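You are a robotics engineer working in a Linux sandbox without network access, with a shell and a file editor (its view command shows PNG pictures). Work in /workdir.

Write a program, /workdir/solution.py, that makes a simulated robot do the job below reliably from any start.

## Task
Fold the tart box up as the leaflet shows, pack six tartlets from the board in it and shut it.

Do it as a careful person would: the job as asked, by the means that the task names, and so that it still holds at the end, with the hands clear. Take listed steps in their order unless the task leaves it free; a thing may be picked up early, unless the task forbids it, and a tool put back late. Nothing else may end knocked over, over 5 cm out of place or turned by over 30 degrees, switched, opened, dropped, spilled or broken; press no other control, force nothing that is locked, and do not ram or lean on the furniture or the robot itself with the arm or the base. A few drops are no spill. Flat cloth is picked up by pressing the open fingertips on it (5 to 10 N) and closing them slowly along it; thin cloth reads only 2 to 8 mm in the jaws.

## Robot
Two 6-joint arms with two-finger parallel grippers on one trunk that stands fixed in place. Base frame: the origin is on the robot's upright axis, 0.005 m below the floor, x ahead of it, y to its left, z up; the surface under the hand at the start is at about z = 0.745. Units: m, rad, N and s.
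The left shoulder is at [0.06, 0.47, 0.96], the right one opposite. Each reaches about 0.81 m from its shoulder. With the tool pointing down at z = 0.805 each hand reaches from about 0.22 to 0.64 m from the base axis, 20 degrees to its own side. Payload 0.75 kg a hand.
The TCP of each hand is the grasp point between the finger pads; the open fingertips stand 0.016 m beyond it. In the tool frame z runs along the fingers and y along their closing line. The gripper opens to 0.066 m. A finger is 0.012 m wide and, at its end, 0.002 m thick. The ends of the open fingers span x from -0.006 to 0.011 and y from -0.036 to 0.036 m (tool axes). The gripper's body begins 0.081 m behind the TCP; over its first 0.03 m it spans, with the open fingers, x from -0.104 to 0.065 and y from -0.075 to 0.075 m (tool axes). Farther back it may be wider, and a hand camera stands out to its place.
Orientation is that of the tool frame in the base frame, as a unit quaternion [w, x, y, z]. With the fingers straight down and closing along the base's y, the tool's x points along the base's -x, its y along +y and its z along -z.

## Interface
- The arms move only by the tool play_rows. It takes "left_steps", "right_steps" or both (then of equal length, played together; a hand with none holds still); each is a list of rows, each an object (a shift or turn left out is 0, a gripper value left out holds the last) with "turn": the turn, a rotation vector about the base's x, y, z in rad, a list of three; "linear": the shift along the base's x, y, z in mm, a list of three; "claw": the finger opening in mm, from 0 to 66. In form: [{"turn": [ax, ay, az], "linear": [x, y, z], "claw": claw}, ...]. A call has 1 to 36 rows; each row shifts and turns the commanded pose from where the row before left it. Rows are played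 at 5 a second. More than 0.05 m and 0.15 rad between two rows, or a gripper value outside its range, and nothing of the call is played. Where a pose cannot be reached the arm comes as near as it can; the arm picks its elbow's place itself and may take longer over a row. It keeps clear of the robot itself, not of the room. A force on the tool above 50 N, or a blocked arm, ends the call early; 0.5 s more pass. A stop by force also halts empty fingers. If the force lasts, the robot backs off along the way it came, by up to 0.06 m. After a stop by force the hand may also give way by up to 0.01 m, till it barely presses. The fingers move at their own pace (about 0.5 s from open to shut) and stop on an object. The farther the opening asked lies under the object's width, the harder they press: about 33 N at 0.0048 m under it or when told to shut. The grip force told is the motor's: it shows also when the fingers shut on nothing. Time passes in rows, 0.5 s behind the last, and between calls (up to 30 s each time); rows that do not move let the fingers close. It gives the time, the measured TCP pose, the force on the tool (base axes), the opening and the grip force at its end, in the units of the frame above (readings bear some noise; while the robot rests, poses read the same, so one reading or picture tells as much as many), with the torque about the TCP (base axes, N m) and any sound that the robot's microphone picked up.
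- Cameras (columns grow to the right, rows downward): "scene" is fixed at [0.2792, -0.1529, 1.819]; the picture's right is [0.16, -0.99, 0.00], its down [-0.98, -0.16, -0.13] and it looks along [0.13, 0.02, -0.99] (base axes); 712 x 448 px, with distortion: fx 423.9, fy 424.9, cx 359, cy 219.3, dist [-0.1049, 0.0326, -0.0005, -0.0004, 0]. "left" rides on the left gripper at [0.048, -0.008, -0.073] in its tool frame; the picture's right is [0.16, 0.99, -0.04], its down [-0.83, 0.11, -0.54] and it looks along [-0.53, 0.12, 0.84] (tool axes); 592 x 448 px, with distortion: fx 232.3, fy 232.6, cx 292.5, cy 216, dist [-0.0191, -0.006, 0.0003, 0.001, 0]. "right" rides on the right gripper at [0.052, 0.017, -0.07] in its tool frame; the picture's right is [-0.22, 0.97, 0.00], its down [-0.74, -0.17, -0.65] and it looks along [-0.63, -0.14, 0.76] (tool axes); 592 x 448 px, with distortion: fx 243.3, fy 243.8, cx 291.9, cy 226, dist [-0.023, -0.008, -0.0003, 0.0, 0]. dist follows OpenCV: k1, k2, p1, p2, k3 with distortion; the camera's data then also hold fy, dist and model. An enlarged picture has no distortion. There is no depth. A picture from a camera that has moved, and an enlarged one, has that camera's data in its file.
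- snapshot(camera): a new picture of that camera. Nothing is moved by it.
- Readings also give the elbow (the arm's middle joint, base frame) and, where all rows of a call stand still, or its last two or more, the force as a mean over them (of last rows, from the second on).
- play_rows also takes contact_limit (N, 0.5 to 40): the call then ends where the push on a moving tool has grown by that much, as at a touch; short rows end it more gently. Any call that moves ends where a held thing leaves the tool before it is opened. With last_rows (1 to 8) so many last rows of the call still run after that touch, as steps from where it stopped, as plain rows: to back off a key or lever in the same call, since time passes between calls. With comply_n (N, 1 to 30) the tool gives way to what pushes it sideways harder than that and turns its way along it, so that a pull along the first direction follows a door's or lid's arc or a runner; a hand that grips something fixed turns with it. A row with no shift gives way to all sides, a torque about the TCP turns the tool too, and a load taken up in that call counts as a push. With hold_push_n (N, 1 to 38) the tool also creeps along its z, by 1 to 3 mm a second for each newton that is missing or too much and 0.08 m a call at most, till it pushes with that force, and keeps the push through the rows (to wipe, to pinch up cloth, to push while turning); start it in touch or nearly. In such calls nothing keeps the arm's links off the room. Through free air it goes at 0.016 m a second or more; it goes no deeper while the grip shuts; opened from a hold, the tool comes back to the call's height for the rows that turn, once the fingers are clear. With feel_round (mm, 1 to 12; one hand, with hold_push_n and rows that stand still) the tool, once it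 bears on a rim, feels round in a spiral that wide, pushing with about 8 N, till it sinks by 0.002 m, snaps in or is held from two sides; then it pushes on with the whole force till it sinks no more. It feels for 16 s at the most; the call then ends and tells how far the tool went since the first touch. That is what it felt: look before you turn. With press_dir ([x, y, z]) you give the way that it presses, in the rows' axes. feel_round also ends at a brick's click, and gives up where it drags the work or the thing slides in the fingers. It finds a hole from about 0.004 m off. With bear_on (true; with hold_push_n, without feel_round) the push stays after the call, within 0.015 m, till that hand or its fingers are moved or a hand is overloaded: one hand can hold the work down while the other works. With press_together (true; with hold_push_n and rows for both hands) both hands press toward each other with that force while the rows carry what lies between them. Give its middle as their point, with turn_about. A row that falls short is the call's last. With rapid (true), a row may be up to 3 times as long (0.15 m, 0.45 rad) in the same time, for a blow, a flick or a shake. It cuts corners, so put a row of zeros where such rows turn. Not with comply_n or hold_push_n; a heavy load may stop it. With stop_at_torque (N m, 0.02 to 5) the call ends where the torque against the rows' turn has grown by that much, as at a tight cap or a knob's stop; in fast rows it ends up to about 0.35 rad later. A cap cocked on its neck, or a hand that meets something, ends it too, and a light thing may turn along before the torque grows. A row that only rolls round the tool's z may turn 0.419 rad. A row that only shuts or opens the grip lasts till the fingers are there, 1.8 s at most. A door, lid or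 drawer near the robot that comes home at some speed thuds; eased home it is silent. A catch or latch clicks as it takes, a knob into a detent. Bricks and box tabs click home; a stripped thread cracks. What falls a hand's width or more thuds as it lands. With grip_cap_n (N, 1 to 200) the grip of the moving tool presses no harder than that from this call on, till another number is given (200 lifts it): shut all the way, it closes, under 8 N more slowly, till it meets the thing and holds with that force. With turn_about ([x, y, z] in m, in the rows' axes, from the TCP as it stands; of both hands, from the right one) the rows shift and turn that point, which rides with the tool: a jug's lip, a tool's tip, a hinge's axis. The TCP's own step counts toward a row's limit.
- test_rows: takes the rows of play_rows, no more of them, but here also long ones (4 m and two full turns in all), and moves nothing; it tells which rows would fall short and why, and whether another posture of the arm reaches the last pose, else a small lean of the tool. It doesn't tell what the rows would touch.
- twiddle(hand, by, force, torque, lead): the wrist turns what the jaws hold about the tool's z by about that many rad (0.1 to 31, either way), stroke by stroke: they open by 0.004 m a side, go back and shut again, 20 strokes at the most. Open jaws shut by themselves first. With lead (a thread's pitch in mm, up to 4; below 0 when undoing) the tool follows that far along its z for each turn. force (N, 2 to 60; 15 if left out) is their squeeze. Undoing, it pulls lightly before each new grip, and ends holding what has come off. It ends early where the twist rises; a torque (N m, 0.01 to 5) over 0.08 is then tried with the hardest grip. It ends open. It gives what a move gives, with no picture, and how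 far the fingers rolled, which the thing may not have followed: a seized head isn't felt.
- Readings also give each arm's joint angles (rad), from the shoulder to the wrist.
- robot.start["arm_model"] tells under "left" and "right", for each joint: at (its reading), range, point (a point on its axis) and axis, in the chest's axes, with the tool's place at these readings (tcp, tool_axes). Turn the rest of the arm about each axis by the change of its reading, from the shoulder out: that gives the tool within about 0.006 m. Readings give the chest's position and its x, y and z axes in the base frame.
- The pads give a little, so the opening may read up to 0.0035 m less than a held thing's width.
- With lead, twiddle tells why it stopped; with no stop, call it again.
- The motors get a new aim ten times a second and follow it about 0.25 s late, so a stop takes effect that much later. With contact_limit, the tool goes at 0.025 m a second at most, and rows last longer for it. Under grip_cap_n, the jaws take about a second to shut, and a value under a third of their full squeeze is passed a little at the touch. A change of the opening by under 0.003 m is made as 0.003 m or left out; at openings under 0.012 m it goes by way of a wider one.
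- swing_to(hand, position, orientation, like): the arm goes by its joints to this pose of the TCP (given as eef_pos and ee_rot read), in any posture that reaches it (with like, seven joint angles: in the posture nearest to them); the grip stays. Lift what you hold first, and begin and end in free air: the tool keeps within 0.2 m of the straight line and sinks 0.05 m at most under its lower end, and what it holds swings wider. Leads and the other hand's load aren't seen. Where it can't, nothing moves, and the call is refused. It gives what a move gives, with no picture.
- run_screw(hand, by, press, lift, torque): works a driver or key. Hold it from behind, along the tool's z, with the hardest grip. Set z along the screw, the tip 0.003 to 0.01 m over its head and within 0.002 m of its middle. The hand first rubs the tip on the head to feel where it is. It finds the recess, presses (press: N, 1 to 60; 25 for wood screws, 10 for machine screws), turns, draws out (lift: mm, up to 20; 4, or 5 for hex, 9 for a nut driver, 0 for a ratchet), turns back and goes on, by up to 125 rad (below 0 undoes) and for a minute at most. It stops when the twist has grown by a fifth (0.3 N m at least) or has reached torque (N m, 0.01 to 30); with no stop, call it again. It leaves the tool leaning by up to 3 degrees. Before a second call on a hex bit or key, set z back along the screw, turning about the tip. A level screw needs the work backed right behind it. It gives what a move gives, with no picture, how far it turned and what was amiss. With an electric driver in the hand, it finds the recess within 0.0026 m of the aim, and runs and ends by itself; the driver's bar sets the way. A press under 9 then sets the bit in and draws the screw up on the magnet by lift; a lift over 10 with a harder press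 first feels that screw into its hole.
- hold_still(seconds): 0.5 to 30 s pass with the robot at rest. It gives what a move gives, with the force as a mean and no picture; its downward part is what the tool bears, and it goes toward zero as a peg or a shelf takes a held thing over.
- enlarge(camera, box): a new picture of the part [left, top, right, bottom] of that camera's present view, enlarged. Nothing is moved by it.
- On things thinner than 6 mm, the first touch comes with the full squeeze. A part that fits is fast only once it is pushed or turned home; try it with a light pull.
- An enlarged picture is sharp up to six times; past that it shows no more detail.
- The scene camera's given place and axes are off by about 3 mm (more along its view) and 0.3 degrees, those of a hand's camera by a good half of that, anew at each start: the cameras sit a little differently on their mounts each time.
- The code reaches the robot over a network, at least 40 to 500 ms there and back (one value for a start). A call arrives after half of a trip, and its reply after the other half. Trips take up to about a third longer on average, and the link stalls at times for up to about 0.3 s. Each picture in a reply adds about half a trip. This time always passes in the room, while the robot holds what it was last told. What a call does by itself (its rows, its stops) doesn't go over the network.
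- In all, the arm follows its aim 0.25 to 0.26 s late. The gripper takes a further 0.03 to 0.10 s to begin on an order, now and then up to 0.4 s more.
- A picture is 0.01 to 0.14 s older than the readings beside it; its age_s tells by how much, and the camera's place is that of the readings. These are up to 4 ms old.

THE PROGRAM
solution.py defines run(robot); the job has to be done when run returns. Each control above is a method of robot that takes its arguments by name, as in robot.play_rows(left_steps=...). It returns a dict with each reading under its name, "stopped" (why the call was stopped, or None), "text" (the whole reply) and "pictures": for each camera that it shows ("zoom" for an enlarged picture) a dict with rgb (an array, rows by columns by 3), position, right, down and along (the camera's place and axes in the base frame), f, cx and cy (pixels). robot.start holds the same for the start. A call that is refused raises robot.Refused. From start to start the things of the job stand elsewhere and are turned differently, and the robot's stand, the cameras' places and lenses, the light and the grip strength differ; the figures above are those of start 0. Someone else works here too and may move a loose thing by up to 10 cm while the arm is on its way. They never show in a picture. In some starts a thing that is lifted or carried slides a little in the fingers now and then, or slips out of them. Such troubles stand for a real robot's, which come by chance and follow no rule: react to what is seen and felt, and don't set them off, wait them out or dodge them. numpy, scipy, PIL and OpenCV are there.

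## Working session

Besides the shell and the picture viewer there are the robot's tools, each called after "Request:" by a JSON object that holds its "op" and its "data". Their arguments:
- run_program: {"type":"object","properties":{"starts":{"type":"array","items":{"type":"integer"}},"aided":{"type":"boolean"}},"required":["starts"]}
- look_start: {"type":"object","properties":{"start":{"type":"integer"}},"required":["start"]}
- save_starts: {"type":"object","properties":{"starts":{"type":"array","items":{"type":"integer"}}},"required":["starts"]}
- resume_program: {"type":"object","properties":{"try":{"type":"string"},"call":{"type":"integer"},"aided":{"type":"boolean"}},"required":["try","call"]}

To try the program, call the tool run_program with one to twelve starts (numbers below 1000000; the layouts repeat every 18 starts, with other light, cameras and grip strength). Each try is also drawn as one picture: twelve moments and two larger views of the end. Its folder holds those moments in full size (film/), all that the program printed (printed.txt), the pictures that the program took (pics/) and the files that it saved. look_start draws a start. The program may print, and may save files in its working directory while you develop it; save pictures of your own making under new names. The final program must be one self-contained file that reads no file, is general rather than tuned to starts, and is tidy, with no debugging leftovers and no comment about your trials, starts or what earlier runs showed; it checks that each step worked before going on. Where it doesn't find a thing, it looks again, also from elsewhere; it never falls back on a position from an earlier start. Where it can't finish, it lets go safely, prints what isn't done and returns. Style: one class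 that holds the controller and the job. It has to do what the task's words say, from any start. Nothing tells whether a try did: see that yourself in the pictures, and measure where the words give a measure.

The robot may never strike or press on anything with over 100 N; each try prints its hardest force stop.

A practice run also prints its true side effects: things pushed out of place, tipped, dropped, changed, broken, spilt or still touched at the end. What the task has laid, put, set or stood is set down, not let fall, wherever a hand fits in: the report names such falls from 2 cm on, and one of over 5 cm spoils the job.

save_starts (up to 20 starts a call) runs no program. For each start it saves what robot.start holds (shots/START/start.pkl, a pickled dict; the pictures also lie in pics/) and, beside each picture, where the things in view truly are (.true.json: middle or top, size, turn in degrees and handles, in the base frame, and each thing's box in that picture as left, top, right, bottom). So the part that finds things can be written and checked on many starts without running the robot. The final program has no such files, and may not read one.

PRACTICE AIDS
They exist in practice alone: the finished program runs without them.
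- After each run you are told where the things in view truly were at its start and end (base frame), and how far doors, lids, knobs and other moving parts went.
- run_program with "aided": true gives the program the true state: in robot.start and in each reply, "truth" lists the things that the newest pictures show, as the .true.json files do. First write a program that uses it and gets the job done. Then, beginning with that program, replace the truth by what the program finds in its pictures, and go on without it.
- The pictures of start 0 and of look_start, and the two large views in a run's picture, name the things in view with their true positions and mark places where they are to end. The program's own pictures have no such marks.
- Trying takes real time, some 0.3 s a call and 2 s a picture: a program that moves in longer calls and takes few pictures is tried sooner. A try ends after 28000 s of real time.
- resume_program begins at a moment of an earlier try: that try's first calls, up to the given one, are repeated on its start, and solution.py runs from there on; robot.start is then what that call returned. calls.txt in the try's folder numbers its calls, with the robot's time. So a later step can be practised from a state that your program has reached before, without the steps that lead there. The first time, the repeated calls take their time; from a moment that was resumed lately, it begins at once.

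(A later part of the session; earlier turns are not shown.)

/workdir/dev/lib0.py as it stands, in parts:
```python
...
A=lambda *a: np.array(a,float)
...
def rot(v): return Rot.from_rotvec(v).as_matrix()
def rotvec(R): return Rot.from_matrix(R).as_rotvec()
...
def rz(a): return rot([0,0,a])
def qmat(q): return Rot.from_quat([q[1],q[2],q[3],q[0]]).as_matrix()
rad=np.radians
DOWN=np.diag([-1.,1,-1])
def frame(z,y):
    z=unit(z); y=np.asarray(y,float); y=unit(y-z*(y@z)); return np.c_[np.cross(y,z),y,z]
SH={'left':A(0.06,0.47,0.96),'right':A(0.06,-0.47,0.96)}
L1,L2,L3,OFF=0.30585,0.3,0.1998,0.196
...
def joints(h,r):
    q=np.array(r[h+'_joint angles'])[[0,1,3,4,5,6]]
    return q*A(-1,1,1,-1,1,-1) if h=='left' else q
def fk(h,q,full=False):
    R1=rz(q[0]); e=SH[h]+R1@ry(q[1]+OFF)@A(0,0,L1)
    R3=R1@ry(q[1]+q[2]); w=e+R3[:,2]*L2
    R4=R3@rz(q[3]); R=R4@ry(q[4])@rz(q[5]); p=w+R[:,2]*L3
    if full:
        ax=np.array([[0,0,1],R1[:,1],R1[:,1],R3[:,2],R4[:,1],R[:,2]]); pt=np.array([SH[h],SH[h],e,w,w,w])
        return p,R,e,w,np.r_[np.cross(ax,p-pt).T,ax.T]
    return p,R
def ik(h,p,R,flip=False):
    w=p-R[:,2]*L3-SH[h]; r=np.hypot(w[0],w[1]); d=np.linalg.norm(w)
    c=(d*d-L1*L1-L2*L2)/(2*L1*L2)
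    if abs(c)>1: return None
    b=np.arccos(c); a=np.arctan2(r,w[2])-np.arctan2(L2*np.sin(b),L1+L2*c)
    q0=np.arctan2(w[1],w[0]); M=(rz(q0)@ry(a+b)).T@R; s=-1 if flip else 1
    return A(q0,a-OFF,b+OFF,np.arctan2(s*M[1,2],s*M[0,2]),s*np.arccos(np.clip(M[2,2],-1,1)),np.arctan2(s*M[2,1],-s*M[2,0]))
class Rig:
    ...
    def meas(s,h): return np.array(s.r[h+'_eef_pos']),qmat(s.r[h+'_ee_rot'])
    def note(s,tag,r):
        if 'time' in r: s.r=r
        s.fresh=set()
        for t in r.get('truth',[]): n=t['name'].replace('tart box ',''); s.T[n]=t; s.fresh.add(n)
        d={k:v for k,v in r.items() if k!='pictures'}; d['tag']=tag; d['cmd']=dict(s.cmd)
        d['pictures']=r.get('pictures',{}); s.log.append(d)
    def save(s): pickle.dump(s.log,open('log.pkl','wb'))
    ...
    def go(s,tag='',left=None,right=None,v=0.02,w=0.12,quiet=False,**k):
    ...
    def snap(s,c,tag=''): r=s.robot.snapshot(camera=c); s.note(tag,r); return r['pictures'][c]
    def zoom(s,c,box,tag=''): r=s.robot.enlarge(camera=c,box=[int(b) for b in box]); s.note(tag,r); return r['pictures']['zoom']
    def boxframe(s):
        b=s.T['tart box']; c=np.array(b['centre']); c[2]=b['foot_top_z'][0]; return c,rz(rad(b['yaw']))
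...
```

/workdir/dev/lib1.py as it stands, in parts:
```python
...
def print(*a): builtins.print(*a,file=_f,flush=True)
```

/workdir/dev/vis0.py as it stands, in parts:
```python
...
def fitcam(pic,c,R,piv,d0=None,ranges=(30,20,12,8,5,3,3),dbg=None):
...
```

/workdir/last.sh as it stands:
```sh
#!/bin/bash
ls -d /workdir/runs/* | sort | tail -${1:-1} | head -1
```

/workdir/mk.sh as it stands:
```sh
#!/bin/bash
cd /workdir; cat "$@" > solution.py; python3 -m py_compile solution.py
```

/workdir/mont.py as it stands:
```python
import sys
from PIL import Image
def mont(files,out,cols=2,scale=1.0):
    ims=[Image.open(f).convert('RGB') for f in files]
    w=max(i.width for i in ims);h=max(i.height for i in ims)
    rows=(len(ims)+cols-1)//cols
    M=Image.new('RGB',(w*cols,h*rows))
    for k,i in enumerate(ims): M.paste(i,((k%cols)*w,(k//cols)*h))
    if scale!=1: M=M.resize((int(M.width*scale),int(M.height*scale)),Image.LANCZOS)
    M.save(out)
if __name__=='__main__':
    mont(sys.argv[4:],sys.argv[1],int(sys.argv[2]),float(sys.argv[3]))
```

```bash
cd /workdir; head -3 $(./last.sh)/out.txt; grep '!!' $(./last.sh)/out.txt; python3 - <<'EOF'
import sys,glob; sys.path.insert(0,'dev')
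from lib0 import *
np.set_printoptions(precision=2)
L=pickle.load(open(sorted(glob.glob('runs/*'))[-1]+'/log.pkl','rb'))
h='left'; c0=None
for k,r in enumerate(L):
    q=ik(h,np.array(r[h+'_eef_pos']),qmat(r[h+'_ee_rot'])); J=fk(h,q,True)[4]; c=ik(h,*r['cmd'][h])
    tau=J.T@np.r_[r[h+'_contact_force'],r[h+'_torque']]
    if (k<48 and k%2) or 43<k<60: print(r['tag'],np.round((joints(h,r)-c)*1000).astype(int),tau,np.round((c-c0)*1000).astype(int))
    c0=c
EOF
```

```text
time: 2.1
left_eef_pos: [0.3975, 0.2506, 0.9087]
left_ee_rot: [-0.015, 0.0, 0.99, -0.143]
swing [-1 29 -1  1  8  2] [ 0.32  0.14 -1.8  -0.16 -1.16 -0.06] [ 682 -497 1046 -323 -679  838]
ramp [-5 23  6 -2 -2 -1] [ 0.2   0.31 -1.14 -0.22 -0.94 -0.11] [ 5  5 -5 10 10 10]
ramp [-2 13 16  1  0 -5] [-0.04  0.61  1.   -0.01  0.29 -0.13] [ 5  5 -5 10 10 10]
ramp [-5  8 12  0  3 -9] [-0.28  0.41  2.11  0.04  1.1  -0.09] [ 5  5 -5 10 10 10]
ramp [-3  1 18 -4 -7 -1] [-0.29  0.37  1.34 -0.08  0.7  -0.1 ] [ 5  5 -5 10 10 10]
ramp [ 2  8 13 -1  0 11] [-0.23 -0.04  0.55  0.07  0.44  0.07] [ -5  -5   5 -10 -10 -10]
ramp [ 7 18  3  2  5 12] [ 0.32 -0.28 -1.08  0.14 -0.55  0.12] [ -5  -5   5 -10 -10 -10]
ramp [ 5 27  4  4  0  6] [ 0.35  0.19 -1.68  0.08 -1.14  0.12] [ -5  -5   5 -10 -10 -10]
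ramp [ 4 30 -1  7 10  3] [ 0.63  0.36 -1.73  0.17 -1.28  0.1 ] [ -5  -5   5 -10 -10 -10]
ramp [ 4 29 -3  9  7  9] [ 0.12  0.47 -1.35  0.01 -1.03  0.11] [ -5  -5   5 -10 -10 -10]
ramp [ 5 25  3  3  6  6] [ 0.31  0.15 -1.8  -0.   -1.15  0.09] [ -5  -5   5 -10 -10 -10]
ramp [ 3 28 -2  9  7  7] [ 0.53  0.49 -1.43  0.14 -1.07  0.12] [ -5  -5   5 -10 -10 -10]
ramp [ 8 30  1  1  6 10] [ 0.44 -0.15 -1.73  0.01 -1.01  0.1 ] [ -5  -5   5 -10 -10 -10]
ramp [-3 23  8  3 -4 -3] [ 0.43  0.37 -1.04 -0.08 -0.88 -0.05] [ 5  5 -5 10 10 10]
ramp [-4 13 18 -3 -4 -3] [-0.09  0.7   0.87  0.    0.23 -0.08] [ 5  5 -5 10 10 10]
ramp [-2  4 17 -2  1 -4] [-0.46  0.31  2.06  0.01  1.16 -0.11] [ 5  5 -5 10 10 10]
ramp [-2  7 15  1  2 -5] [-0.5  -0.15  1.57 -0.04  1.03 -0.04] [ 5  5 -5 10 10 10]
ramp [-3  4 18 -2 -1 -6] [-0.16  0.52  2.03  0.06  1.09 -0.12] [ 5  5 -5 10 10 10]
ramp [-4  6 16  1  0 -7] [-0.6   0.17  1.8  -0.1   1.06 -0.08] [ 5  5 -5 10 10 10]
ramp [-4  4 17  3 -2 -6] [-0.84  0.29  2.09 -0.21  1.21 -0.08] [ 5  5 -5 10 10 10]
ramp [-1  7 18 -6 -3 -1] [-0.61  0.26  1.89 -0.16  1.1  -0.11] [ 5  5 -5 10 10 10]
hold [-3  3 18 -2 -3  1] [-0.35 -0.12  1.29 -0.09  0.89 -0.06] [0 0 0 0 0 0]
hold [-3  3 18 -2 -3  1] [-0.61  0.28  1.31 -0.23  0.76 -0.09] [0 0 0 0 0 0]
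hold [-3  3 18 -2 -3  1] [-0.58  0.59  1.78 -0.13  0.92 -0.05] [0 0 0 0 0 0]
rand [ 4 31 -5  9  8  7] [ 0.16  0.28 -1.73 -0.03 -1.23  0.1 ] [-38 -31  44 -75 -86 -62]
again [ 4 31 -5  9  8  7] [ 0.4   0.49 -1.08  0.2  -0.93  0.11] [0 0 0 0 0 0]
rand [-1  8  6  8 13 -6] [-0.34 -0.16  1.36  0.12  1.01 -0.03] [   6   42  -56 -154 -109  102]
rand [ 3 27 10  1  2  2] [ 0.44  0.92  0.15  0.14 -0.24 -0.02] [-100  -17  -34  469  126 -181]
rand [-4 26  2  9 -2 -8] [ 0.08 -0.22 -2.16 -0.26 -1.25 -0.04] [  96  -29  103 -298  -22   54]
rand [ 0 28 10  4  0  4] [ 0.26  1.36  1.16  0.41 -0.01  0.04] [ -27  -21   -9  -44  128 -136]
again [ 0 28 10  2  1  4] [-0.05  1.26  0.66  0.19 -0.26  0.03] [0 0 0 0 0 0]
rand [ 7 28 -2 10 15 -3] [ 0.91  0.31 -1.77 -0.09 -1.25 -0.06] [ -60  -77   29 -238 -263   49]
rand [-3  6 15  2 -2 -1] [-0.24  0.32  1.98  0.08  1.07 -0.12] [101  98 -28 205 128  49]
rand [ 5 23 22 11 -6 -8] [ 0.35  1.1   0.53  0.25 -0.27 -0.05] [-11 -32  -7 -91  36 200]
rand [ 0 24  0  8  7  7] [ 0.24  0.62 -0.61  0.04 -0.76  0.08] [  13  -87   76 -210   67 -320]
again [ 2 24  0  8  9  7] [ 0.17  0.54 -0.64  0.03 -0.77  0.1 ] [0 0 0 0 0 0]
rand [ 8  4 17 -4  7 -3] [-0.34  0.36  1.67 -0.03  0.99 -0.08] [-32 133 -81 398 -69 141]
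rand [-2 22 -2 -2  6 -2] [-0.06  0.14 -1.7  -0.36 -1.13 -0.13] [ 38 -18  57  10 -34  63]
```

```bash
cd /workdir && cat > dev/sysid.py <<'EOF'
import sys,glob; sys.path.insert(0,'dev')
from lib0 import *
from scipy.optimize import least_squares
np.set_printoptions(precision=2)
L=pickle.load(open(sys.argv[1]+'/log.pkl','rb'))[2:]
def feats(h,q):
    p,R,e,w,J=fk(h,q,True); ax=J[3:].T; g=A(0,0,-1); t=lambda j,d: np.cross(d,g)@ax[j]
    z=R[:,2]; u=(e-SH[h])/L1; f=(w-e)/L2
    return np.array([[t(j,u)*(j==1),t(j,f)*(j in(1,2)),t(j,z),t(j,R[:,0]),1] for j in range(6)])
for h in SH:
    path=[];idx=[];Q=[]
    for k,r in enumerate(L):
        p,R=r['cmd'][h]; p0,R0=L[max(k-1,0)]['cmd'][h]
        for s in np.linspace(0,1,9)[1:]: path.append(ik(h,p0+(p-p0)*s,rot(rotvec(R@R0.T)*s)@R0))
        idx.append(len(path)-1); Q.append(joints(h,r))
    path=np.array(path); Q=np.array(Q); F=np.array([feats(h,q) for q in path]); RES=[]
    for j in range(6):
        def sim(x):
            c=path[:,j]+F[:,j]@x[1:]; q=Q[0,j]; o=np.empty(len(c))
            for i in range(len(c)): q=min(max(q,c[i]-x[0]),c[i]+x[0]); o[i]=q
            return np.r_[(Q[:,j]-o[idx])*1000,x*10]
        s=least_squares(sim,np.r_[.008,np.zeros(5)]); print(h,j,s.x*1000,'rms',s.fun[:-6].std().round(2)); RES.append(s.fun[:-6])
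    RES=np.array(RES).T
    E=np.array([fk(h,q,True)[4][:3]@e for q,e in zip(Q,RES)])
    for tag in('ramp','rand','big'):
        m=[r['tag']==tag for r in L]; print(tag,E[m].std(0),abs(E[m]).max(0),RES[m].std(0))
    print('fk vs read',np.array([fk(h,q)[0]-r[h+'_eef_pos'] for q,r in zip(Q,L)]).std(0)*1000,np.array([fk(h,q)[0]-r[h+'_eef_pos'] for q,r in zip(Q,L)]).mean(0)*1000)
    print('ik vs read',np.array([q-ik(h,np.array(r[h+'_eef_pos']),qmat(r[h+'_ee_rot'])) for q,r in zip(Q,L)]).std(0)*1000)
EOF
python3 dev/sysid.py $(./last.sh)
```

```text
left 0 [ 3.3  -0.    0.    0.    0.    0.25] rms 2.57
left 1 [ 10.42  15.12  22.69  22.36  -3.45 -17.86] rms 4.56
left 2 [  7.17   0.     8.45 -18.82   1.43   6.36] rms 5.01
left 3 [ 2.9   0.   -0.    5.99 -0.5   2.11] rms 3.26
left 4 [ 2.33 -0.   -0.   11.2   1.37  1.44] rms 4.1
left 5 [ 5.63  0.   -0.    0.    6.04 -3.21] rms 5.41
ramp [0.55 0.54 0.66] [1.23 1.55 2.14] [1.64 1.74 2.13 3.03 2.61 3.2 ]
rand [1.   0.92 0.94] [1.78 1.91 2.23] [2.8  3.12 4.32 3.29 4.69 5.17]
big [1.37 1.13 1.03] [4.08 3.45 2.75] [3.27 5.75 7.07 2.64 4.46 5.13]
fk vs read [0.27 0.26 0.35] [-0.01 -0.01 -0.01]
ik vs read [0.82 0.9  1.08 1.25 1.17 1.57]
right 0 [ 4.28 -0.    0.    0.    0.   -1.59] rms 2.89
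right 1 [ 9.83 14.76  8.64  1.46 -8.39 -8.89] rms 5.01
right 2 [ 8.74  0.   18.39  1.16  5.97 -0.02] rms 4.67
right 3 [ 2.98 -0.   -0.   11.31 -2.45  0.52] rms 3.49
right 4 [ 2.49 -0.   -0.    5.22  0.47  3.09] rms 4.54
right 5 [ 4.39 -0.   -0.    0.    0.52 -2.32] rms 5.41
ramp [0.58 0.56 0.64] [2.18 1.81 1.87] [1.51 1.66 2.08 2.15 2.63 3.15]
rand [0.77 0.97 1.07] [2.22 2.8  2.99] [2.63 2.81 4.2  2.76 5.13 3.8 ]
big [1.37 1.16 1.64] [2.93 2.78 5.34] [3.52 7.06 6.63 5.31 4.87 7.97]
fk vs read [0.26 0.28 0.3 ] [ 0.01 -0.01 -0.07]
ik vs read [0.9  0.83 0.93 1.28 1.36 1.55]
```

```bash
cd /workdir && python3 - <<'EOF'
import sys,glob; sys.path.insert(0,'dev')
from lib0 import *
np.set_printoptions(precision=2)
L=pickle.load(open('runs/006_start0/log.pkl','rb'))[2:]
def feats(h,q):
    p,R,e,w,J=fk(h,q,True); ax=J[3:].T; g=A(0,0,-1); t=lambda j,d: np.cross(d,g)@ax[j]
    z=R[:,2]; u=(e-SH[h])/L1; f=(w-e)/L2
    return np.array([[t(j,u)*(j==1),t(j,f)*(j in(1,2)),t(j,z)] for j in range(6)])
for h in SH:
    # error of position and orientation, Cartesian
    for k in list(range(0,len(L),8)):
        r=L[k]; print(k,(r[h+'_eef_pos']-r['cmd'][h][0])*1000,rotvec(qmat(r[h+'_ee_rot'])@r['cmd'][h][1].T)*1000,r[h+'_contact_force'],r[h+'_torque'])
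    X=[];Y=[]
    for r in L[:43]:
        q=joints(h,r); J=fk(h,q,True)[4]; e=q-ik(h,*r['cmd'][h]); X.append(e); Y.append(J[:3].T@r[h+'_contact_force'])
    X=np.array(X);Y=np.array(Y)
    for hyp in ('pos','full','arm'):
        AA=[];b=[]
        for r in L[:43]:
            q=joints(h,r); J=fk(h,q,True)[4]; e=q-ik(h,*r['cmd'][h])-X.mean(0)
            M={'pos':np.linalg.pinv(J[:3].T),'full':np.linalg.inv(J.T)[:3],'arm':np.c_[np.linalg.inv(J[:3,:3].T),np.zeros((3,3))]}[hyp]
            AA.append(np.c_[M*e,np.eye(3)]); b.append(r[h+'_contact_force'])
        AA=np.vstack(AA);b=np.concatenate(b); x=np.linalg.lstsq(AA,b,rcond=1e-6)[0]; print(hyp,x,(AA@x-b).std())
    break
L=pickle.load(open('runs/005_start0/log.pkl','rb'))
for h,ks in(('right',range(2,8)),('left',range(12,22))):
  for k in ks:
    r=L[k]
    if 'time' in r:
        q=joints(h,r); J=fk(h,q,True)[4]; print(np.round((q-ik(h,*r['cmd'][h]))*1000),J[:3].T@r[h+'_contact_force'],r[h+'_contact_force'],r[h+'_torque'])
EOF
```

```text
0 [ -2.7   0.6 -11.5] [13.09 29.65 -4.48] [6.0, -2.7, -0.8] [0.05, 0.07, 0.03]
8 [-6.71  1.07 -6.63] [ 6.59 17.38 -1.37] [-6.1, 2.0, -0.4] [0.02, -0.06, 0.05]
16 [ -1.2   2.7 -11.5] [15.07 24.03 -1.61] [5.5, -2.0, -0.9] [0.02, 0.04, -0.09]
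24 [ -1.1    2.25 -12.04] [17.96 24.34 -6.12] [5.6, -2.8, -0.8] [0.08, -0.02, -0.1]
32 [-5.   1.8 -6.6] [ 4.89 20.38  0.97] [-5.4, 2.2, -0.7] [-0.05, -0.02, 0.11]
40 [-6.21  0.47 -6.53] [ 4.64 17.68  0.66] [-5.3, 1.3, -0.9] [-0.04, -0.04, 0.12]
48 [ -1.96   1.04 -11.56] [19.33 23.39  1.49] [5.8, -3.5, -0.3] [0.04, 0.05, 0.03]
56 [-4.57  5.06 -6.  ] [ 8.39 26.62 12.51] [-4.4, 1.6, -0.1] [-0.01, 0.08, 0.06]
64 [ 0.49  2.45 -1.66] [ 2.31  6.21 -1.12] [0.4, 0.4, 2.5] [-0.04, 0.08, -0.08]
72 [-5.14  1.73 -6.96] [ 8.84 19.72 -4.71] [-5.1, 2.7, 0.6] [0.01, 0.09, 0.06]
80 [ -2.29   3.36 -10.88] [14.54 20.33  3.55] [2.4, -1.1, -0.6] [0.09, 0.04, -0.11]
88 [-3.24  0.33 -3.33] [14.44  1.82  1.04] [-0.4, -0.1, 1.5] [0.05, -0.01, 0.07]
96 [-1.41 -0.46 -4.61] [-1.43 18.57  8.92] [4.8, 2.4, -0.6] [0.02, -0.01, 0.13]
104 [-5.37  3.8  -4.13] [11.56 20.3  11.53] [-2.5, 0.6, 0.3] [0.01, 0.13, 0.01]
112 [-3.33  5.91 -5.13] [16.37  7.97  1.71] [-2.9, 5.1, 0.4] [-0.09, 0.01, -0.05]
120 [-7.08  7.27 -6.73] [16.51 12.37 -0.68] [-4.7, 4.3, -0.2] [0.03, -0.04, -0.09]
pos [ 89.23  57.31 348.86 151.87 196.91   0.    -0.43   0.02  -0.65] 1.0378101307574432
full [ 97.    89.92  81.19  18.37 -26.25 -39.37  -0.42  -0.05  -0.67] 0.9803706145440632
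arm [ 93.52   8.78 184.24   0.    -0.    -0.    -0.41  -0.04  -0.69] 1.3228358757085357
[-10.   1.  -1.  45.  11. -48.] [-0.65 -1.76 -1.45  0.06 -0.52 -0.  ] [1.9, 0.4, 2.5] [-0.03, 0.08, 0.01]
[-10.  -1.   5.  59.  10. -59.] [-0.26 -1.26 -0.9   0.05 -0.23 -0.  ] [0.8, 0.2, 1.9] [0.01, 0.1, 0.04]
[-10. -14.  10.  80.   7. -80.] [ 0.23 -5.44 -1.88  0.13  0.04 -0.  ] [-3.6, -3.2, 10.8] [0.03, 0.07, 0.0]
[ -9. -21.   5.  70.   7. -67.] [-0.06 -7.25 -2.77  0.17 -0.09 -0.  ] [-3.7, -4.0, 14.0] [0.0, 0.1, 0.02]
[ -9. -26.   2.  85.   6. -82.] [-0.59 -8.54 -3.29  0.19 -0.2   0.  ] [-3.7, -5.3, 16.4] [0.04, 0.04, 0.07]
[ -9. -33.  -2.  67.  10. -62.] [-0.3  -9.36 -3.85  0.23 -0.11 -0.  ] [-3.8, -4.7, 17.6] [0.04, 0.06, 0.07]
[ 11. -24.   4. -68.  14.  76.] [-0.22 -1.32 -0.71  0.09 -0.07 -0.  ] [-0.4, -0.2, 2.7] [0.08, 0.04, -0.03]
[ 11. -27.   5. -67.  16.  75.] [ 0.3  -1.25 -0.8   0.21 -0.05 -0.  ] [0.8, -0.1, 2.4] [0.07, 0.01, 0.0]
[ -5. -26.  19. -67.  11.  65.] [-0.59 -0.33  2.22 -0.43  1.25 -0.  ] [-5.8, 6.3, 3.8] [-0.02, 0.09, -0.02]
[-11. -25.  19. -71.  18.  71.] [-0.99 -0.93  2.48 -0.54  1.51 -0.  ] [-7.7, 7.6, 5.8] [-0.03, 0.11, -0.04]
[-12. -26.  17. -73.  17.  72.] [-1.3  -1.54  1.69 -0.48  1.19  0.  ] [-7.4, 6.0, 6.4] [0.05, 0.19, -0.01]
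[-13. -23.  17. -77.  16.  72.] [-1.15 -1.    2.04 -0.5   1.27  0.  ] [-7.3, 6.3, 5.4] [0.08, 0.23, 0.01]
[  9. -11.   8. -69.  14.  73.] [ 0.12  1.15  1.85 -0.26  0.77  0.  ] [-2.4, 3.6, -0.7] [-0.09, -0.02, 0.02]
[  8.   3.  10. -62.  12.  62.] [ 0.29  1.77  1.37 -0.17  0.34 -0.  ] [-0.4, 1.5, -3.0] [-0.09, 0.05, 0.02]
```

```bash
cd /workdir
cat > dev/lib2.py <<'EOF'
import builtins
_f=open('out.txt','w')
def print(*a): builtins.print(*a,file=_f,flush=True)
def dirv(az,el): return A(np.cos(rad(az))*np.cos(rad(el)),np.sin(rad(az))*np.cos(rad(el)),-np.sin(rad(el)))
def quat(R): q=Rot.from_matrix(R).as_quat(); return [q[3],q[0],q[1],q[2]]
DEAD=A(3.8,10.5,8.,3,2.5,5)/1000; STIFF=A(95,250,210,78,37,10)
def near(h,p,R,q0):
    c=[ik(h,p,R,f) for f in (False,True)]
    assert c[0] is not None,('unreachable',h,p)
    return min(c,key=lambda q:abs(q-q0).sum())
def sag(h,q):
    p,R,e,w,J=fk(h,q,True); t=lambda d: np.cross(d,A(0,0,-1))@J[3:]
    return (t((e-SH[h])/L1)*A(0,13,0,0,0,0)+t((w-e)/L2)*A(0,9,10,0,0,0)+t(R[:,2])*A(0,3,3,6,6,0)+A(0,-3,3,0,2,0))/1000
class Ctl(Rig):
    def __init__(s,robot):
        super().__init__(robot)
        s.dq={'left':rad(A(1.15,.95,-1.85,-1.1,3.3,2.0)),'right':np.zeros(6)}
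        s.lean={h:np.zeros(6) for h in SH}; s.bias={h:np.zeros(6) for h in SH}; s.push={h:np.zeros(3) for h in SH}
        s.want={h:s.true(h) for h in SH}; s.off={h:np.zeros(3) for h in SH}
        s.c,s.R=s.boxframe()
    def motors(s,h): return near(h,*s.meas(h),joints(h,s.r))
    def true(s,h): return fk(h,s.motors(h)+s.dq[h])
    def swing(s,h,p,R):
        q=ik(h,p,R); like=q*A(-1,1,1,-1,1,-1) if h=='left' else q
        r=s.robot.swing_to(hand=h,position=list(p),orientation=quat(R),like=list(np.insert(like,2,0))); s.cmd[h]=(p,R); s.note('swing',r); s.want[h]=s.true(h)
    def W(s,tip,Rb,claw=0,side=0,F=(0,0,0),v=None):
        R=s.R@Rb; off=A(3,side*claw/2,16)/1000
        return dict(p=s.c+s.R@np.asarray(tip,float)/1000,R=R,off=off,claw=claw,F=s.R@np.asarray(F,float),v=v)
    def rows(s,h,way,v=0.02,w=0.1):
        out=[]; qm=s.motors(h); p0,R0=s.want[h]
        q0=near(h,s.true(h)[0] if not s.push[h].any() else p0,R0,qm+s.dq[h])
        for wp in way:
            p0,R0=s.want[h]; off=wp['off']; a=p0+R0@off; d=wp['p']-a; t=rotvec(wp['R']@R0.T)
            n=int(max(1,np.ceil(np.linalg.norm(d)/(wp['v'] or v)),np.ceil(np.linalg.norm(t)/w)))
            for u in np.arange(1,n+1)/n:
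                R=rot(t*u)@R0; q=near(h,a+d*u-R@off,R,q0); F=s.push[h]+(wp['F']-s.push[h])*u
                s.lean[h]=np.clip(s.lean[h]+(q-q0)/.002,-1,1); q0=q
                J=fk(h,q,True)[4]
                pc,Rc=fk(h,q-s.dq[h]-sag(h,q)+DEAD*s.lean[h]+J[:3].T@F/STIFF)
                pc=pc+s.bias[h][:3]; Rc=rot(s.bias[h][3:])@Rc
                out+=Rig.rows(s,h,[(pc,Rc,wp['claw'])],.049,.149)
            s.want[h]=(wp['p']-wp['R']@off,wp['R']); s.push[h]=wp['F']; s.off[h]=off
        return out
    def err(s,h):
        p,R=s.true(h); return np.r_[p-s.want[h][0],rotvec(R@s.want[h][1].T)]
    def mv(s,tag,left=None,right=None,free=True,tol=None,**k):
        s.go(tag,left,right,**k)
        ways={h:x for h,x in(('left',left),('right',right)) if x}
        for i in range(4):
            if not free: return
            for h in ways: s.bias[h]-=s.err(h)*A(.6,.6,.6,.3,.3,.3)
            if i==3 or tol is None or max(np.linalg.norm(s.err(h)[:3]) for h in ways)<tol/1000: return
            s.go(' settle',**{h:x[-1:] for h,x in ways.items()},**k)
    def show(s,tag,hs):
        o='%d %s:'%(len(s.log)-1,tag)
        for h in hs:
            p,R=s.true(h); f=lambda a:'('+' '.join('%.1f'%x for x in a)+')'
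            o+=' %s%s e%s F%s g%.0f'%(h[0].upper(),f((p+R@s.off[h]-s.c)@s.R*1000),f(s.err(h)[:3]@s.R*1000),f(s.r[h+'_contact_force']@s.R),s.r[h+'_finger_gap']*1000)
        if 'tart box' in s.fresh:
            b=s.T['tart box']; t=' box%s y%g t%g'%(np.round((b['centre']-s.c)@s.R*1000).astype(int),b['yaw'],b['tilt'])
            if t!=getattr(s,'lastbox',''): o+=t
            s.lastbox=t
        o+=' '+' '.join('%s=%g'%(''.join(w[0] for w in n.split()),t['now']) for n,t in s.T.items() if n in s.fresh and abs(t.get('now',0))>0.6)
        print(o)
    def wait(s,t): s.note('w',s.robot.hold_still(seconds=t)); s.show('wait',[])
def run(robot):
    g=Ctl(robot)
    try: exp(g)
    finally: g.save()
EOF
cat > dev/e2.py <<'EOF'
def exp(g):
    g.R=rz(rad(1.3)); W=g.W
    g.swing('left',A(.3,.2,.95),DOWN); g.swing('right',A(.35,-.25,.95),DOWN)
    for tip,R in(((-20,-60,120),frame(dirv(55,70),dirv(145,0))),((-60,0,100),frame(dirv(55,60),dirv(100,0))),((-20,-60,60),frame(dirv(55,60),dirv(145,0)))):
        g.mv('view',right=[W(tip,R,66)]); g.snap('right')
    RR=R
    g.mv('hold',right=[W((-20,-60,12),RR)],tol=1.5)
    g.mv('hold',right=[W((-20,-60,3),RR),W((-20,-60,3),RR,F=(0,0,-5)),W((-20,-60,3),RR,F=(0,0,-10))],v=.003,free=False)
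    g.c=g.boxframe()[0]
    RL=frame(dirv(0,65),[1,0,0])
    def mv(tag,x,z,v=.005,R=RL,F=(0,0,0),**k):
        g.mv(tag+' %.0f %.0f'%(x,z),left=[W((x,0,z),R,66,-1,F)],v=v,**k)
    mv('over',-150,60,.02); mv('over',-150,8,tol=1.5)
    mv('down',-150,0,F=(0,0,-1),free=False)
    for x in (-146,-143): mv('in',x,0,F=(1,0,-.5),free=False)
    mv('in',-143,0,F=(4,0,0),free=False)
    g.snap('left')
    for a in (5,10,20,30,45): mv('arc',-96.5-45*np.cos(rad(a)),45*np.sin(rad(a)),F=(3,0,0),free=False)
    g.snap('left'); g.zoom('scene',[200,130,385,250])
    for a in (60,90,110,130,150):
        mv('arc%d'%a,-96.5-36*np.cos(rad(a)),36*np.sin(rad(a))+2,free=False)
        mv('back',-125,22,free=False); mv('back',-135,10,free=False)
        g.wait(5)
        mv('back',-115,30,free=False)
    mv('back',-135,10)
    g.snap('left'); g.zoom('scene',[200,130,385,250])
    for i in range(2): g.wait(20)
EOF
./mk.sh dev/lib0.py dev/lib2.py dev/e2.py
```

```text
(no output)
```

Request:
{"op": "run_program", "data": {"starts": [0], "aided": true}}

```text
start 0: the program ran to its end; ended at 154 s after 55 calls; force stops 0; side effects: tart box is still touched; picture: runs/007_start0/film.png
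truly, at the start (base frame, m): tart box middle [0.489, 0.026, 0.746], turned 1.0 degrees; tartlet middle [0.425, -0.313, 0.768], turned 105.0 degrees; tart box inside top [0.489, 0.028, 0.748], turned 1.0 degrees; tartlet middle [0.349, -0.245, 0.768], turned 62.0 degrees; tartlet middle [0.51, -0.229, 0.768], turned 155.0 degrees; tartlet middle [0.356, -0.321, 0.768], turned 125.0 degrees; tartlet middle [0.518, -0.314, 0.768], turned 135.0 degrees; tartlet middle [0.426, -0.248, 0.768], turned 60.0 degrees; tart box left side middle [0.369, 0.024, 0.746], turned to 0.0 degrees (shut 90.0, open 0.0); tart box left front ear middle [0.372, -0.089, 0.746], turned to -0.0 degrees (shut 90.0, open 0.0); board middle [0.438, -0.294, 0.751], turned 87.0 degrees; tart box left back ear middle [0.366, 0.133, 0.746], turned to 0.0 degrees (shut 90.0, open 0.0); tart box front wall middle [0.491, -0.084, 0.746], turned to -0.0 degrees (shut 90.0, open 0.0); tart box wall top middle [0.492, -0.111, 0.746], turned to -0.0 degrees (shut 90.0, open 0.0); tart box back wall middle [0.486, 0.137, 0.746], turned to -0.0 degrees (shut 90.0, open 0.0); tart box inner wall middle [0.493, -0.137, 0.746], turned to 0.0 degrees (shut 90.0, open 0.0)
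truly, at the end (base frame, m): tart box middle [0.49, 0.025, 0.746], turned 1.0 degrees; tartlet middle [0.425, -0.313, 0.768], turned 105.0 degrees; tart box inside top [0.49, 0.027, 0.748], turned 1.0 degrees; tartlet middle [0.349, -0.245, 0.768], turned 62.0 degrees; tartlet middle [0.51, -0.229, 0.768], turned 155.0 degrees; tartlet middle [0.356, -0.321, 0.768], turned 125.0 degrees; tartlet middle [0.518, -0.314, 0.768], turned 135.0 degrees; tartlet middle [0.426, -0.248, 0.768], turned 60.0 degrees; tart box left side middle [0.37, 0.023, 0.747], turned to 0.7 degrees (shut 90.0, open 0.0); tart box front wall middle [0.492, -0.085, 0.746], turned to 0.0 degrees (shut 90.0, open 0.0); tart box wall top middle [0.493, -0.112, 0.746], turned to -0.0 degrees (shut 90.0, open 0.0); tart box inner wall middle [0.493, -0.138, 0.746], turned to -0.0 degrees (shut 90.0, open 0.0); tart box left front ear middle [0.372, -0.089, 0.747], turned to -0.0 degrees (shut 90.0, open 0.0); tart box left back ear middle [0.368, 0.133, 0.747], turned to 0.0 degrees (shut 90.0, open 0.0); tart box right front ear middle [0.612, -0.085, 0.746], turned to 0.0 degrees (shut 90.0, open 0.0); tart box right side middle [0.61, 0.028, 0.746], turned to 0.0 degrees (shut 90.0, open 0.0)
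truly, parts that move: tart box left side turns from 90 (shut) to 0 (open) degrees: 0 at the start, 0 to 0.7 on the way, 0.7 at the end; tart box left front ear turns from 90 (shut) to 0 (open) degrees: -0 at the start, -0 to -0 on the way, -0 at the end; tart box left back ear turns from 90 (shut) to 0 (open) degrees: 0 at the start, 0 to 0 on the way, 0 at the end; tart box front wall turns from 90 (shut) to 0 (open) degrees: -0 at the start, -0 to -0 on the way, 0 at the end; tart box wall top turns from 90 (shut) to 0 (open) degrees: -0 at the start, -0 to -0 on the way, -0 at the end; tart box back wall turns from 90 (shut) to 0 (open) degrees: -0 at the start, -0 to -0 on the way, -0 at the end; tart box inner wall turns from 90 (shut) to 0 (open) degrees: 0 at the start, 0 to 0 on the way, -0 at the end; tart box left lid wing turns from 90 (shut) to 0 (open) degrees: 0 at the start, 0 to 0 on the way, 0 at the end
```

```bash
cd /workdir; cat $(./last.sh)/out.txt
```

```text
3 view: R(-20.3 -60.6 120.2) e(-0.3 -0.6 0.2) F(-6.2 -7.4 0.2) g66 box[0 0 1] y1 t0 
5 view: R(-60.4 0.2 94.4) e(-0.3 0.3 -5.6) F(5.3 5.9 -1.3) g66 
7 view: R(-18.7 -58.4 63.4) e(1.3 1.6 3.3) F(0.4 2.3 2.3) g66 
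9 hold: R(-21.4 -60.6 12.0) e(-1.4 -0.5 0.0) F(-4.5 -2.2 2.4) g0 
10 hold: R(-17.4 -58.3 6.1) e(2.6 1.6 3.0) F(-0.9 -0.3 13.3) g0 
11 over -150 60: L(-150.0 -0.8 59.2) e(0.1 -0.8 -0.9) F(-2.8 6.0 1.2) g66 
12 over -150 8: L(-150.1 1.4 8.4) e(-0.4 1.4 0.6) F(1.3 -0.4 1.7) g66 
13  settle: L(-150.9 -0.6 7.1) e(-0.9 -0.7 -0.9) F(-3.3 6.3 1.4) g66 
14 down -150 0: L(-150.8 -0.5 0.2) e(-0.7 -0.6 0.2) F(-3.5 7.5 4.3) g66 
15 in -146 0: L(-142.6 0.5 0.5) e(3.4 0.6 0.5) F(-2.7 7.2 1.4) g66 
16 in -143 0: L(-141.3 0.7 1.1) e(1.8 0.8 1.0) F(-3.7 6.1 2.0) g66 
17 in -143 0: L(-140.8 0.9 0.6) e(2.4 1.0 0.5) F(-4.1 4.5 0.9) g66 box[1 0 1] y1 t0 
19 arc -141 4: L(-140.3 1.6 1.5) e(1.3 1.6 -2.6) F(-1.8 -0.3 -4.4) g66 box[ 1 -1  1] y1 t0 ls=0.7
20 arc -141 8: L(-133.9 4.9 6.4) e(7.0 5.0 -1.5) F(1.1 -1.0 -3.9) g66 ls=0.7
21 arc -139 15: L(-132.5 4.4 14.0) e(6.4 4.5 -1.5) F(0.1 -0.6 -5.1) g66 ls=0.7
22 arc -135 22: L(-128.1 4.2 20.0) e(7.5 4.3 -2.6) F(-0.5 -0.1 -3.9) g66 ls=0.7
23 arc -128 32: L(-120.1 4.3 29.4) e(8.2 4.5 -2.4) F(-0.3 0.6 -3.7) g66 ls=0.7
26 arc60 -114 33: L(-114.4 -0.3 34.3) e(0.0 -0.3 1.2) F(-3.9 6.3 1.5) g66 ls=0.7
27 back -125 22: L(-124.0 -0.1 22.0) e(0.9 -0.1 0.1) F(0.6 -0.6 1.9) g66 ls=0.7
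28 back -135 10: L(-134.3 0.6 9.8) e(0.6 0.7 -0.1) F(1.0 -0.3 2.3) g66 ls=0.7
29 wait: ls=0.7
30 back -115 30: L(-114.2 -0.3 28.2) e(0.9 -0.0 -1.9) F(-1.2 1.4 -2.4) g66 ls=0.7
31 arc90 -96 38: L(-95.4 0.3 39.5) e(1.2 0.4 1.4) F(-4.7 7.5 0.7) g66 ls=0.7
32 back -125 22: L(-124.3 1.5 17.9) e(0.6 1.3 -4.0) F(3.9 -7.7 -3.3) g66 ls=0.7
33 back -135 10: L(-133.6 0.5 10.2) e(1.5 0.5 0.1) F(1.1 0.6 2.1) g66 ls=0.7
34 wait: ls=0.7
35 back -115 30: L(-114.5 1.9 26.7) e(0.8 1.8 -3.5) F(0.1 -0.5 -4.7) g66 ls=0.7
36 arc110 -84 36: L(-84.1 -0.4 35.9) e(0.2 -0.2 0.0) F(-4.9 8.0 1.8) g66 ls=0.7
37 back -125 22: L(-125.2 1.9 18.3) e(-0.1 1.7 -3.8) F(3.6 -8.1 -3.0) g66 ls=0.7
38 back -135 10: L(-133.7 1.7 9.7) e(1.2 1.7 -0.2) F(1.8 -1.4 2.3) g66 ls=0.7
39 wait: ls=0.7
40 back -115 30: L(-114.7 -0.1 29.0) e(0.4 0.1 -1.0) F(-1.1 1.9 -2.8) g66 ls=0.7
  !! None ['left hand out of reach, approached as far as the arm can: row 9 (row 9: the arm would meet the other arm; short by 0.005 m and 0.0 rad)']
41 arc130 -73 30: L(-79.4 0.5 30.4) e(-6.0 0.8 0.8) F(-4.4 7.5 0.6) g66 ls=0.7
42 back -125 22: L(-131.1 2.9 17.6) e(-6.2 2.7 -4.4) F(3.3 -7.5 -2.9) g66 ls=0.7
43 back -135 10: L(-140.2 1.3 9.5) e(-5.1 1.4 -0.6) F(0.7 -0.7 2.5) g66 ls=0.7
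44 wait: ls=0.7
45 back -115 30: L(-122.6 1.4 26.0) e(-7.3 1.2 -4.2) F(-0.7 -1.0 -3.8) g66 ls=0.7
  !! None ['left hand out of reach, approached as far as the arm can: row 10 (row 10: the arm would meet the other arm; short by 0.005 m and 0.0 rad)']
46 arc150 -65 20: L(-82.3 0.8 22.4) e(-16.9 0.8 2.3) F(-5.1 7.8 1.4) g66 ls=0.7
47 back -125 22: L(-141.7 0.8 18.7) e(-16.8 0.7 -3.3) F(3.2 -7.3 -2.7) g66 ls=0.7
48 back -135 10: L(-151.4 0.5 10.3) e(-16.6 0.5 0.5) F(1.1 -0.3 2.5) g66 ls=0.7
49 wait: ls=0.7
50 back -115 30: L(-132.0 1.0 26.6) e(-16.8 0.8 -3.6) F(0.3 -0.7 -3.3) g66 ls=0.7
51 back -135 10: L(-152.5 1.3 9.9) e(-17.6 1.2 -0.0) F(0.6 -1.5 3.5) g66 ls=0.7
54 wait: ls=0.7
55 wait: ls=0.7
```

```bash
cd /workdir && P=$(./last.sh)/pics; F=($(ls $P/*left.png | tail -n +2)); python3 - <<EOF
import sys; sys.path.insert(0,'dev')
from lib0 import *; from vis0 import *
np.set_printoptions(precision=2)
L=pickle.load(open('runs/007_start0/log.pkl','rb'))
c=A(.489,.026,.745); R=rz(rad(1.3))
for l in L[:20]:
    if 'time' in l: r=l
    for h in SH:
      if h in l['pictures'] and l is not L[0]:
        p=np.array(r[h+'_eef_pos']); d,n,m=fitcam(l['pictures'][h],c,R,p)
        q=joints(h,r); J=fk(h,q,True)[4]
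        print(h,d[:3]*1000,np.degrees(d[3:]),n,round(m,2),'dq',np.degrees(np.linalg.solve(J,d)),q, J@rad(A(1.15,.95,-1.85,-1.1,3.3,2.0))*1000)
EOF
python3 mont.py /tmp/a.png 1 1.5 ${F[0]}
```

```text
right [ 5.69  0.36 -0.79] [-0.08  0.47 -0.85] 182 0.23 dq [-0.4   1.2  -2.12  0.06  1.27  0.56] [ 0.79  0.7   1.15  0.08  0.95 -0.22] [ -9.31   3.9   -2.47 -35.11  27.02  -3.04]
right [ 6.63 -2.42 -1.32] [-0.05  0.57 -0.75] 126 0.04 dq [-0.75  0.68 -1.12  0.55  0.84 -0.21] [0.92 0.7  1.29 0.06 0.64 0.61] [ -9.81   4.51  -3.88 -33.51  26.99   0.63]
right [ 5.84  0.41 -0.51] [ 0.09  0.64 -0.7 ] 160 0.23 dq [-0.48  0.92 -1.78  0.25  1.24  0.35] [ 0.78  0.7   1.41  0.2   0.52 -0.35] [-10.06   6.99  -4.15 -26.37  36.06   9.54]
left [ 6.42 10.64 -0.01] [2.1  1.13 1.13] 123 0.05 dq [ 1.13  0.13 -0.72 -1.66  2.51  2.24] [-1.12  0.79  1.4   0.55  0.79  0.08] [ 9.5   9.72 -1.74 45.87 11.79 24.09]
```

View /tmp/a.png

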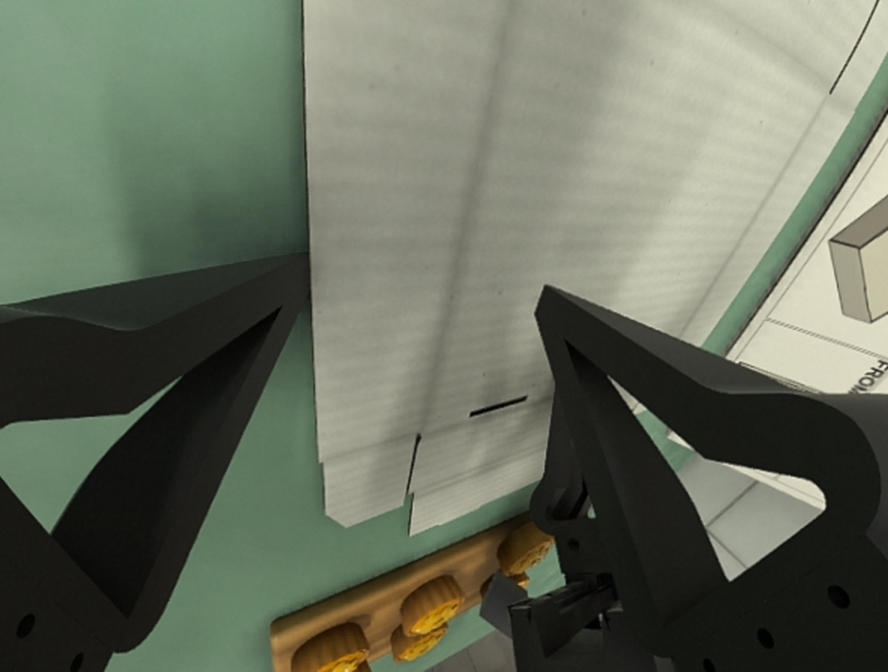

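```bash
cd /workdir && sed -i "s/'right':np.zeros(6)}$/'right':rad(A(-.5,.95,-1.75,.25,1.15,.3))}/" dev/lib2.py && cat > dev/e2.py <<'EOF'
def exp(g):
    g.R=rz(rad(1.3)); W=g.W; g.dq['left']=rad(A(1.2,.25,-.8,-1.6,2.4,2.4))
    g.swing('left',A(.3,.2,.95),DOWN); g.swing('right',A(.35,-.25,.95),DOWN)
    RR=frame(dirv(70,50),dirv(160,0)); H=A(30,-40,3)
    g.mv('hold',right=[W(H+A(0,0,50),RR),W(H+A(0,0,8),RR)],quiet=True)
    g.mv('hold',right=[W(H,RR),W(H,RR,F=(0,0,-6)),W(H,RR,F=(0,0,-12)),W(H,RR,F=(0,0,-18))],v=.003,free=False)
    def mv(tag,pts,v=.005,free=False,**k):
        g.mv(tag,left=[W((x,-40,z),RL,66,-1,(fx,0,fz)) for x,z,fx,fz in pts],v=v,free=free,**k)
    for el,Fx in ((85,8),(65,8),(50,4),(50,8),(38,4),(38,8)):
        g.c=g.boxframe()[0]; print('---',el,Fx)
        RL=frame(dirv(0,el),[1,0,0])
        mv('over',[(-152,40,0,0)],.02,quiet=True); mv('over',[(-152,8,0,0)],free=True,quiet=True)
        mv('down',[(-152,0,0,0),(-152,0,0,-2)])
        mv('in',[(-144,0,1,-2),(-144,0,Fx/2,-2),(-144,0,Fx,-2)]); g.snap('left')
        for z in (0,3,6,10): mv('up',[(-144,z,Fx,0)])
        if g.T['left side']['now']>4 and el<40: break
        mv('off',[(-144,10,0,0),(-155,10,0,0)])
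        if g.T['left side']['now']>.3: mv('flat',[(-155,30,0,0),(-137,30,0,0),(-137,3,0,0),(-137,3,0,-4),(-137,3,0,-4),(-137,10,0,0)])
    else: return
    arc=lambda a,r:(-96.5-r*np.cos(rad(a)),r*np.sin(rad(a))+2,0,0)
    for a in (20,30,45): mv('arc',[arc(a,33)])
    g.snap('left'); g.zoom('scene',[200,130,385,250])
    for a in (60,90,110,130,150):
        mv('arc%d'%a,[arc(b,33) for b in range(50,a+1,10)])
        mv('back',[arc(b,33) for b in range(a,10,-10)])
        g.wait(5)
    g.snap('left'); g.zoom('scene',[200,130,385,250])
    for i in range(2): g.wait(20)
EOF
./mk.sh dev/lib0.py dev/lib2.py dev/e2.py
```

```text
(no output)
```

Request:
{"op": "run_program", "data": {"starts": [0], "aided": true}}

```text
start 0: the program ran to its end; ended at 107 s after 67 calls; force stops 0; side effects: tart box is still touched; tart box left side is still touched; picture: runs/008_start0/film.png
truly, at the start (base frame, m): tart box middle [0.489, 0.026, 0.746], turned 1.0 degrees; tartlet middle [0.425, -0.313, 0.768], turned 105.0 degrees; tart box inside top [0.489, 0.028, 0.748], turned 1.0 degrees; tartlet middle [0.349, -0.245, 0.768], turned 62.0 degrees; tartlet middle [0.51, -0.229, 0.768], turned 155.0 degrees; tartlet middle [0.356, -0.321, 0.768], turned 125.0 degrees; tartlet middle [0.518, -0.314, 0.768], turned 135.0 degrees; tartlet middle [0.426, -0.248, 0.768], turned 60.0 degrees; tart box left side middle [0.369, 0.024, 0.746], turned to 0.0 degrees (shut 90.0, open 0.0); tart box left front ear middle [0.372, -0.089, 0.746], turned to -0.0 degrees (shut 90.0, open 0.0); board middle [0.438, -0.294, 0.751], turned 87.0 degrees; tart box left back ear middle [0.366, 0.133, 0.746], turned to 0.0 degrees (shut 90.0, open 0.0); tart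 box front wall middle [0.491, -0.084, 0.746], turned to -0.0 degrees (shut 90.0, open 0.0); tart box wall top middle [0.492, -0.111, 0.746], turned to -0.0 degrees (shut 90.0, open 0.0); tart box back wall middle [0.486, 0.137, 0.746], turned to -0.0 degrees (shut 90.0, open 0.0); tart box inner wall middle [0.493, -0.137, 0.746], turned to 0.0 degrees (shut 90.0, open 0.0)
truly, at the end (base frame, m): tart box middle [0.496, 0.024, 0.746], turned 1.0 degrees; tartlet middle [0.425, -0.313, 0.768], turned 105.0 degrees; tart box inside top [0.496, 0.026, 0.748], turned 1.0 degrees; tartlet middle [0.349, -0.245, 0.768], turned 62.0 degrees; tartlet middle [0.51, -0.229, 0.768], turned 155.0 degrees; tartlet middle [0.356, -0.321, 0.768], turned 125.0 degrees; tartlet middle [0.518, -0.314, 0.768], turned 135.0 degrees; tartlet middle [0.426, -0.248, 0.768], turned 60.0 degrees; tart box left side middle [0.376, 0.023, 0.746], turned to -0.0 degrees (shut 90.0, open 0.0); tart box front wall middle [0.497, -0.086, 0.746], turned to 0.0 degrees (shut 90.0, open 0.0); tart box left front ear middle [0.377, -0.09, 0.746], turned to 0.0 degrees (shut 90.0, open 0.0); tart box wall top middle [0.498, -0.113, 0.746], turned to -0.0 degrees (shut 90.0, open 0.0); tart box right side middle [0.616, 0.025, 0.746], turned to 0.0 degrees (shut 90.0, open 0.0); tart box right front ear middle [0.617, -0.087, 0.746], turned to 0.0 degrees (shut 90.0, open 0.0); tart box inner wall middle [0.498, -0.139, 0.746], turned to -0.0 degrees (shut 90.0, open 0.0); tart box left back ear middle [0.375, 0.132, 0.746], turned to 0.0 degrees (shut 90.0, open 0.0)
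truly, parts that move: tart box left side turns from 90 (shut) to 0 (open) degrees: 0 at the start, 0 to 2.9 on the way, -0 at the end; tart box left front ear turns from 90 (shut) to 0 (open) degrees: -0 at the start, -0 to -0 on the way, 0 at the end; tart box left back ear turns from 90 (shut) to 0 (open) degrees: 0 at the start, 0 to 0 on the way, 0 at the end; tart box front wall turns from 90 (shut) to 0 (open) degrees: -0 at the start, -0 to -0 on the way, 0 at the end; tart box wall top turns from 90 (shut) to 0 (open) degrees: -0 at the start, -0 to -0 on the way, -0 at the end; tart box back wall turns from 90 (shut) to 0 (open) degrees: -0 at the start, -0 to -0 on the way, 0 at the end; tart box inner wall turns from 90 (shut) to 0 (open) degrees: 0 at the start, 0 to 0 on the way, -0 at the end; tart box left lid wing turns from 90 (shut) to 0 (open) degrees: 0 at the start, 0 to 0 on the way, 0 at the end
```

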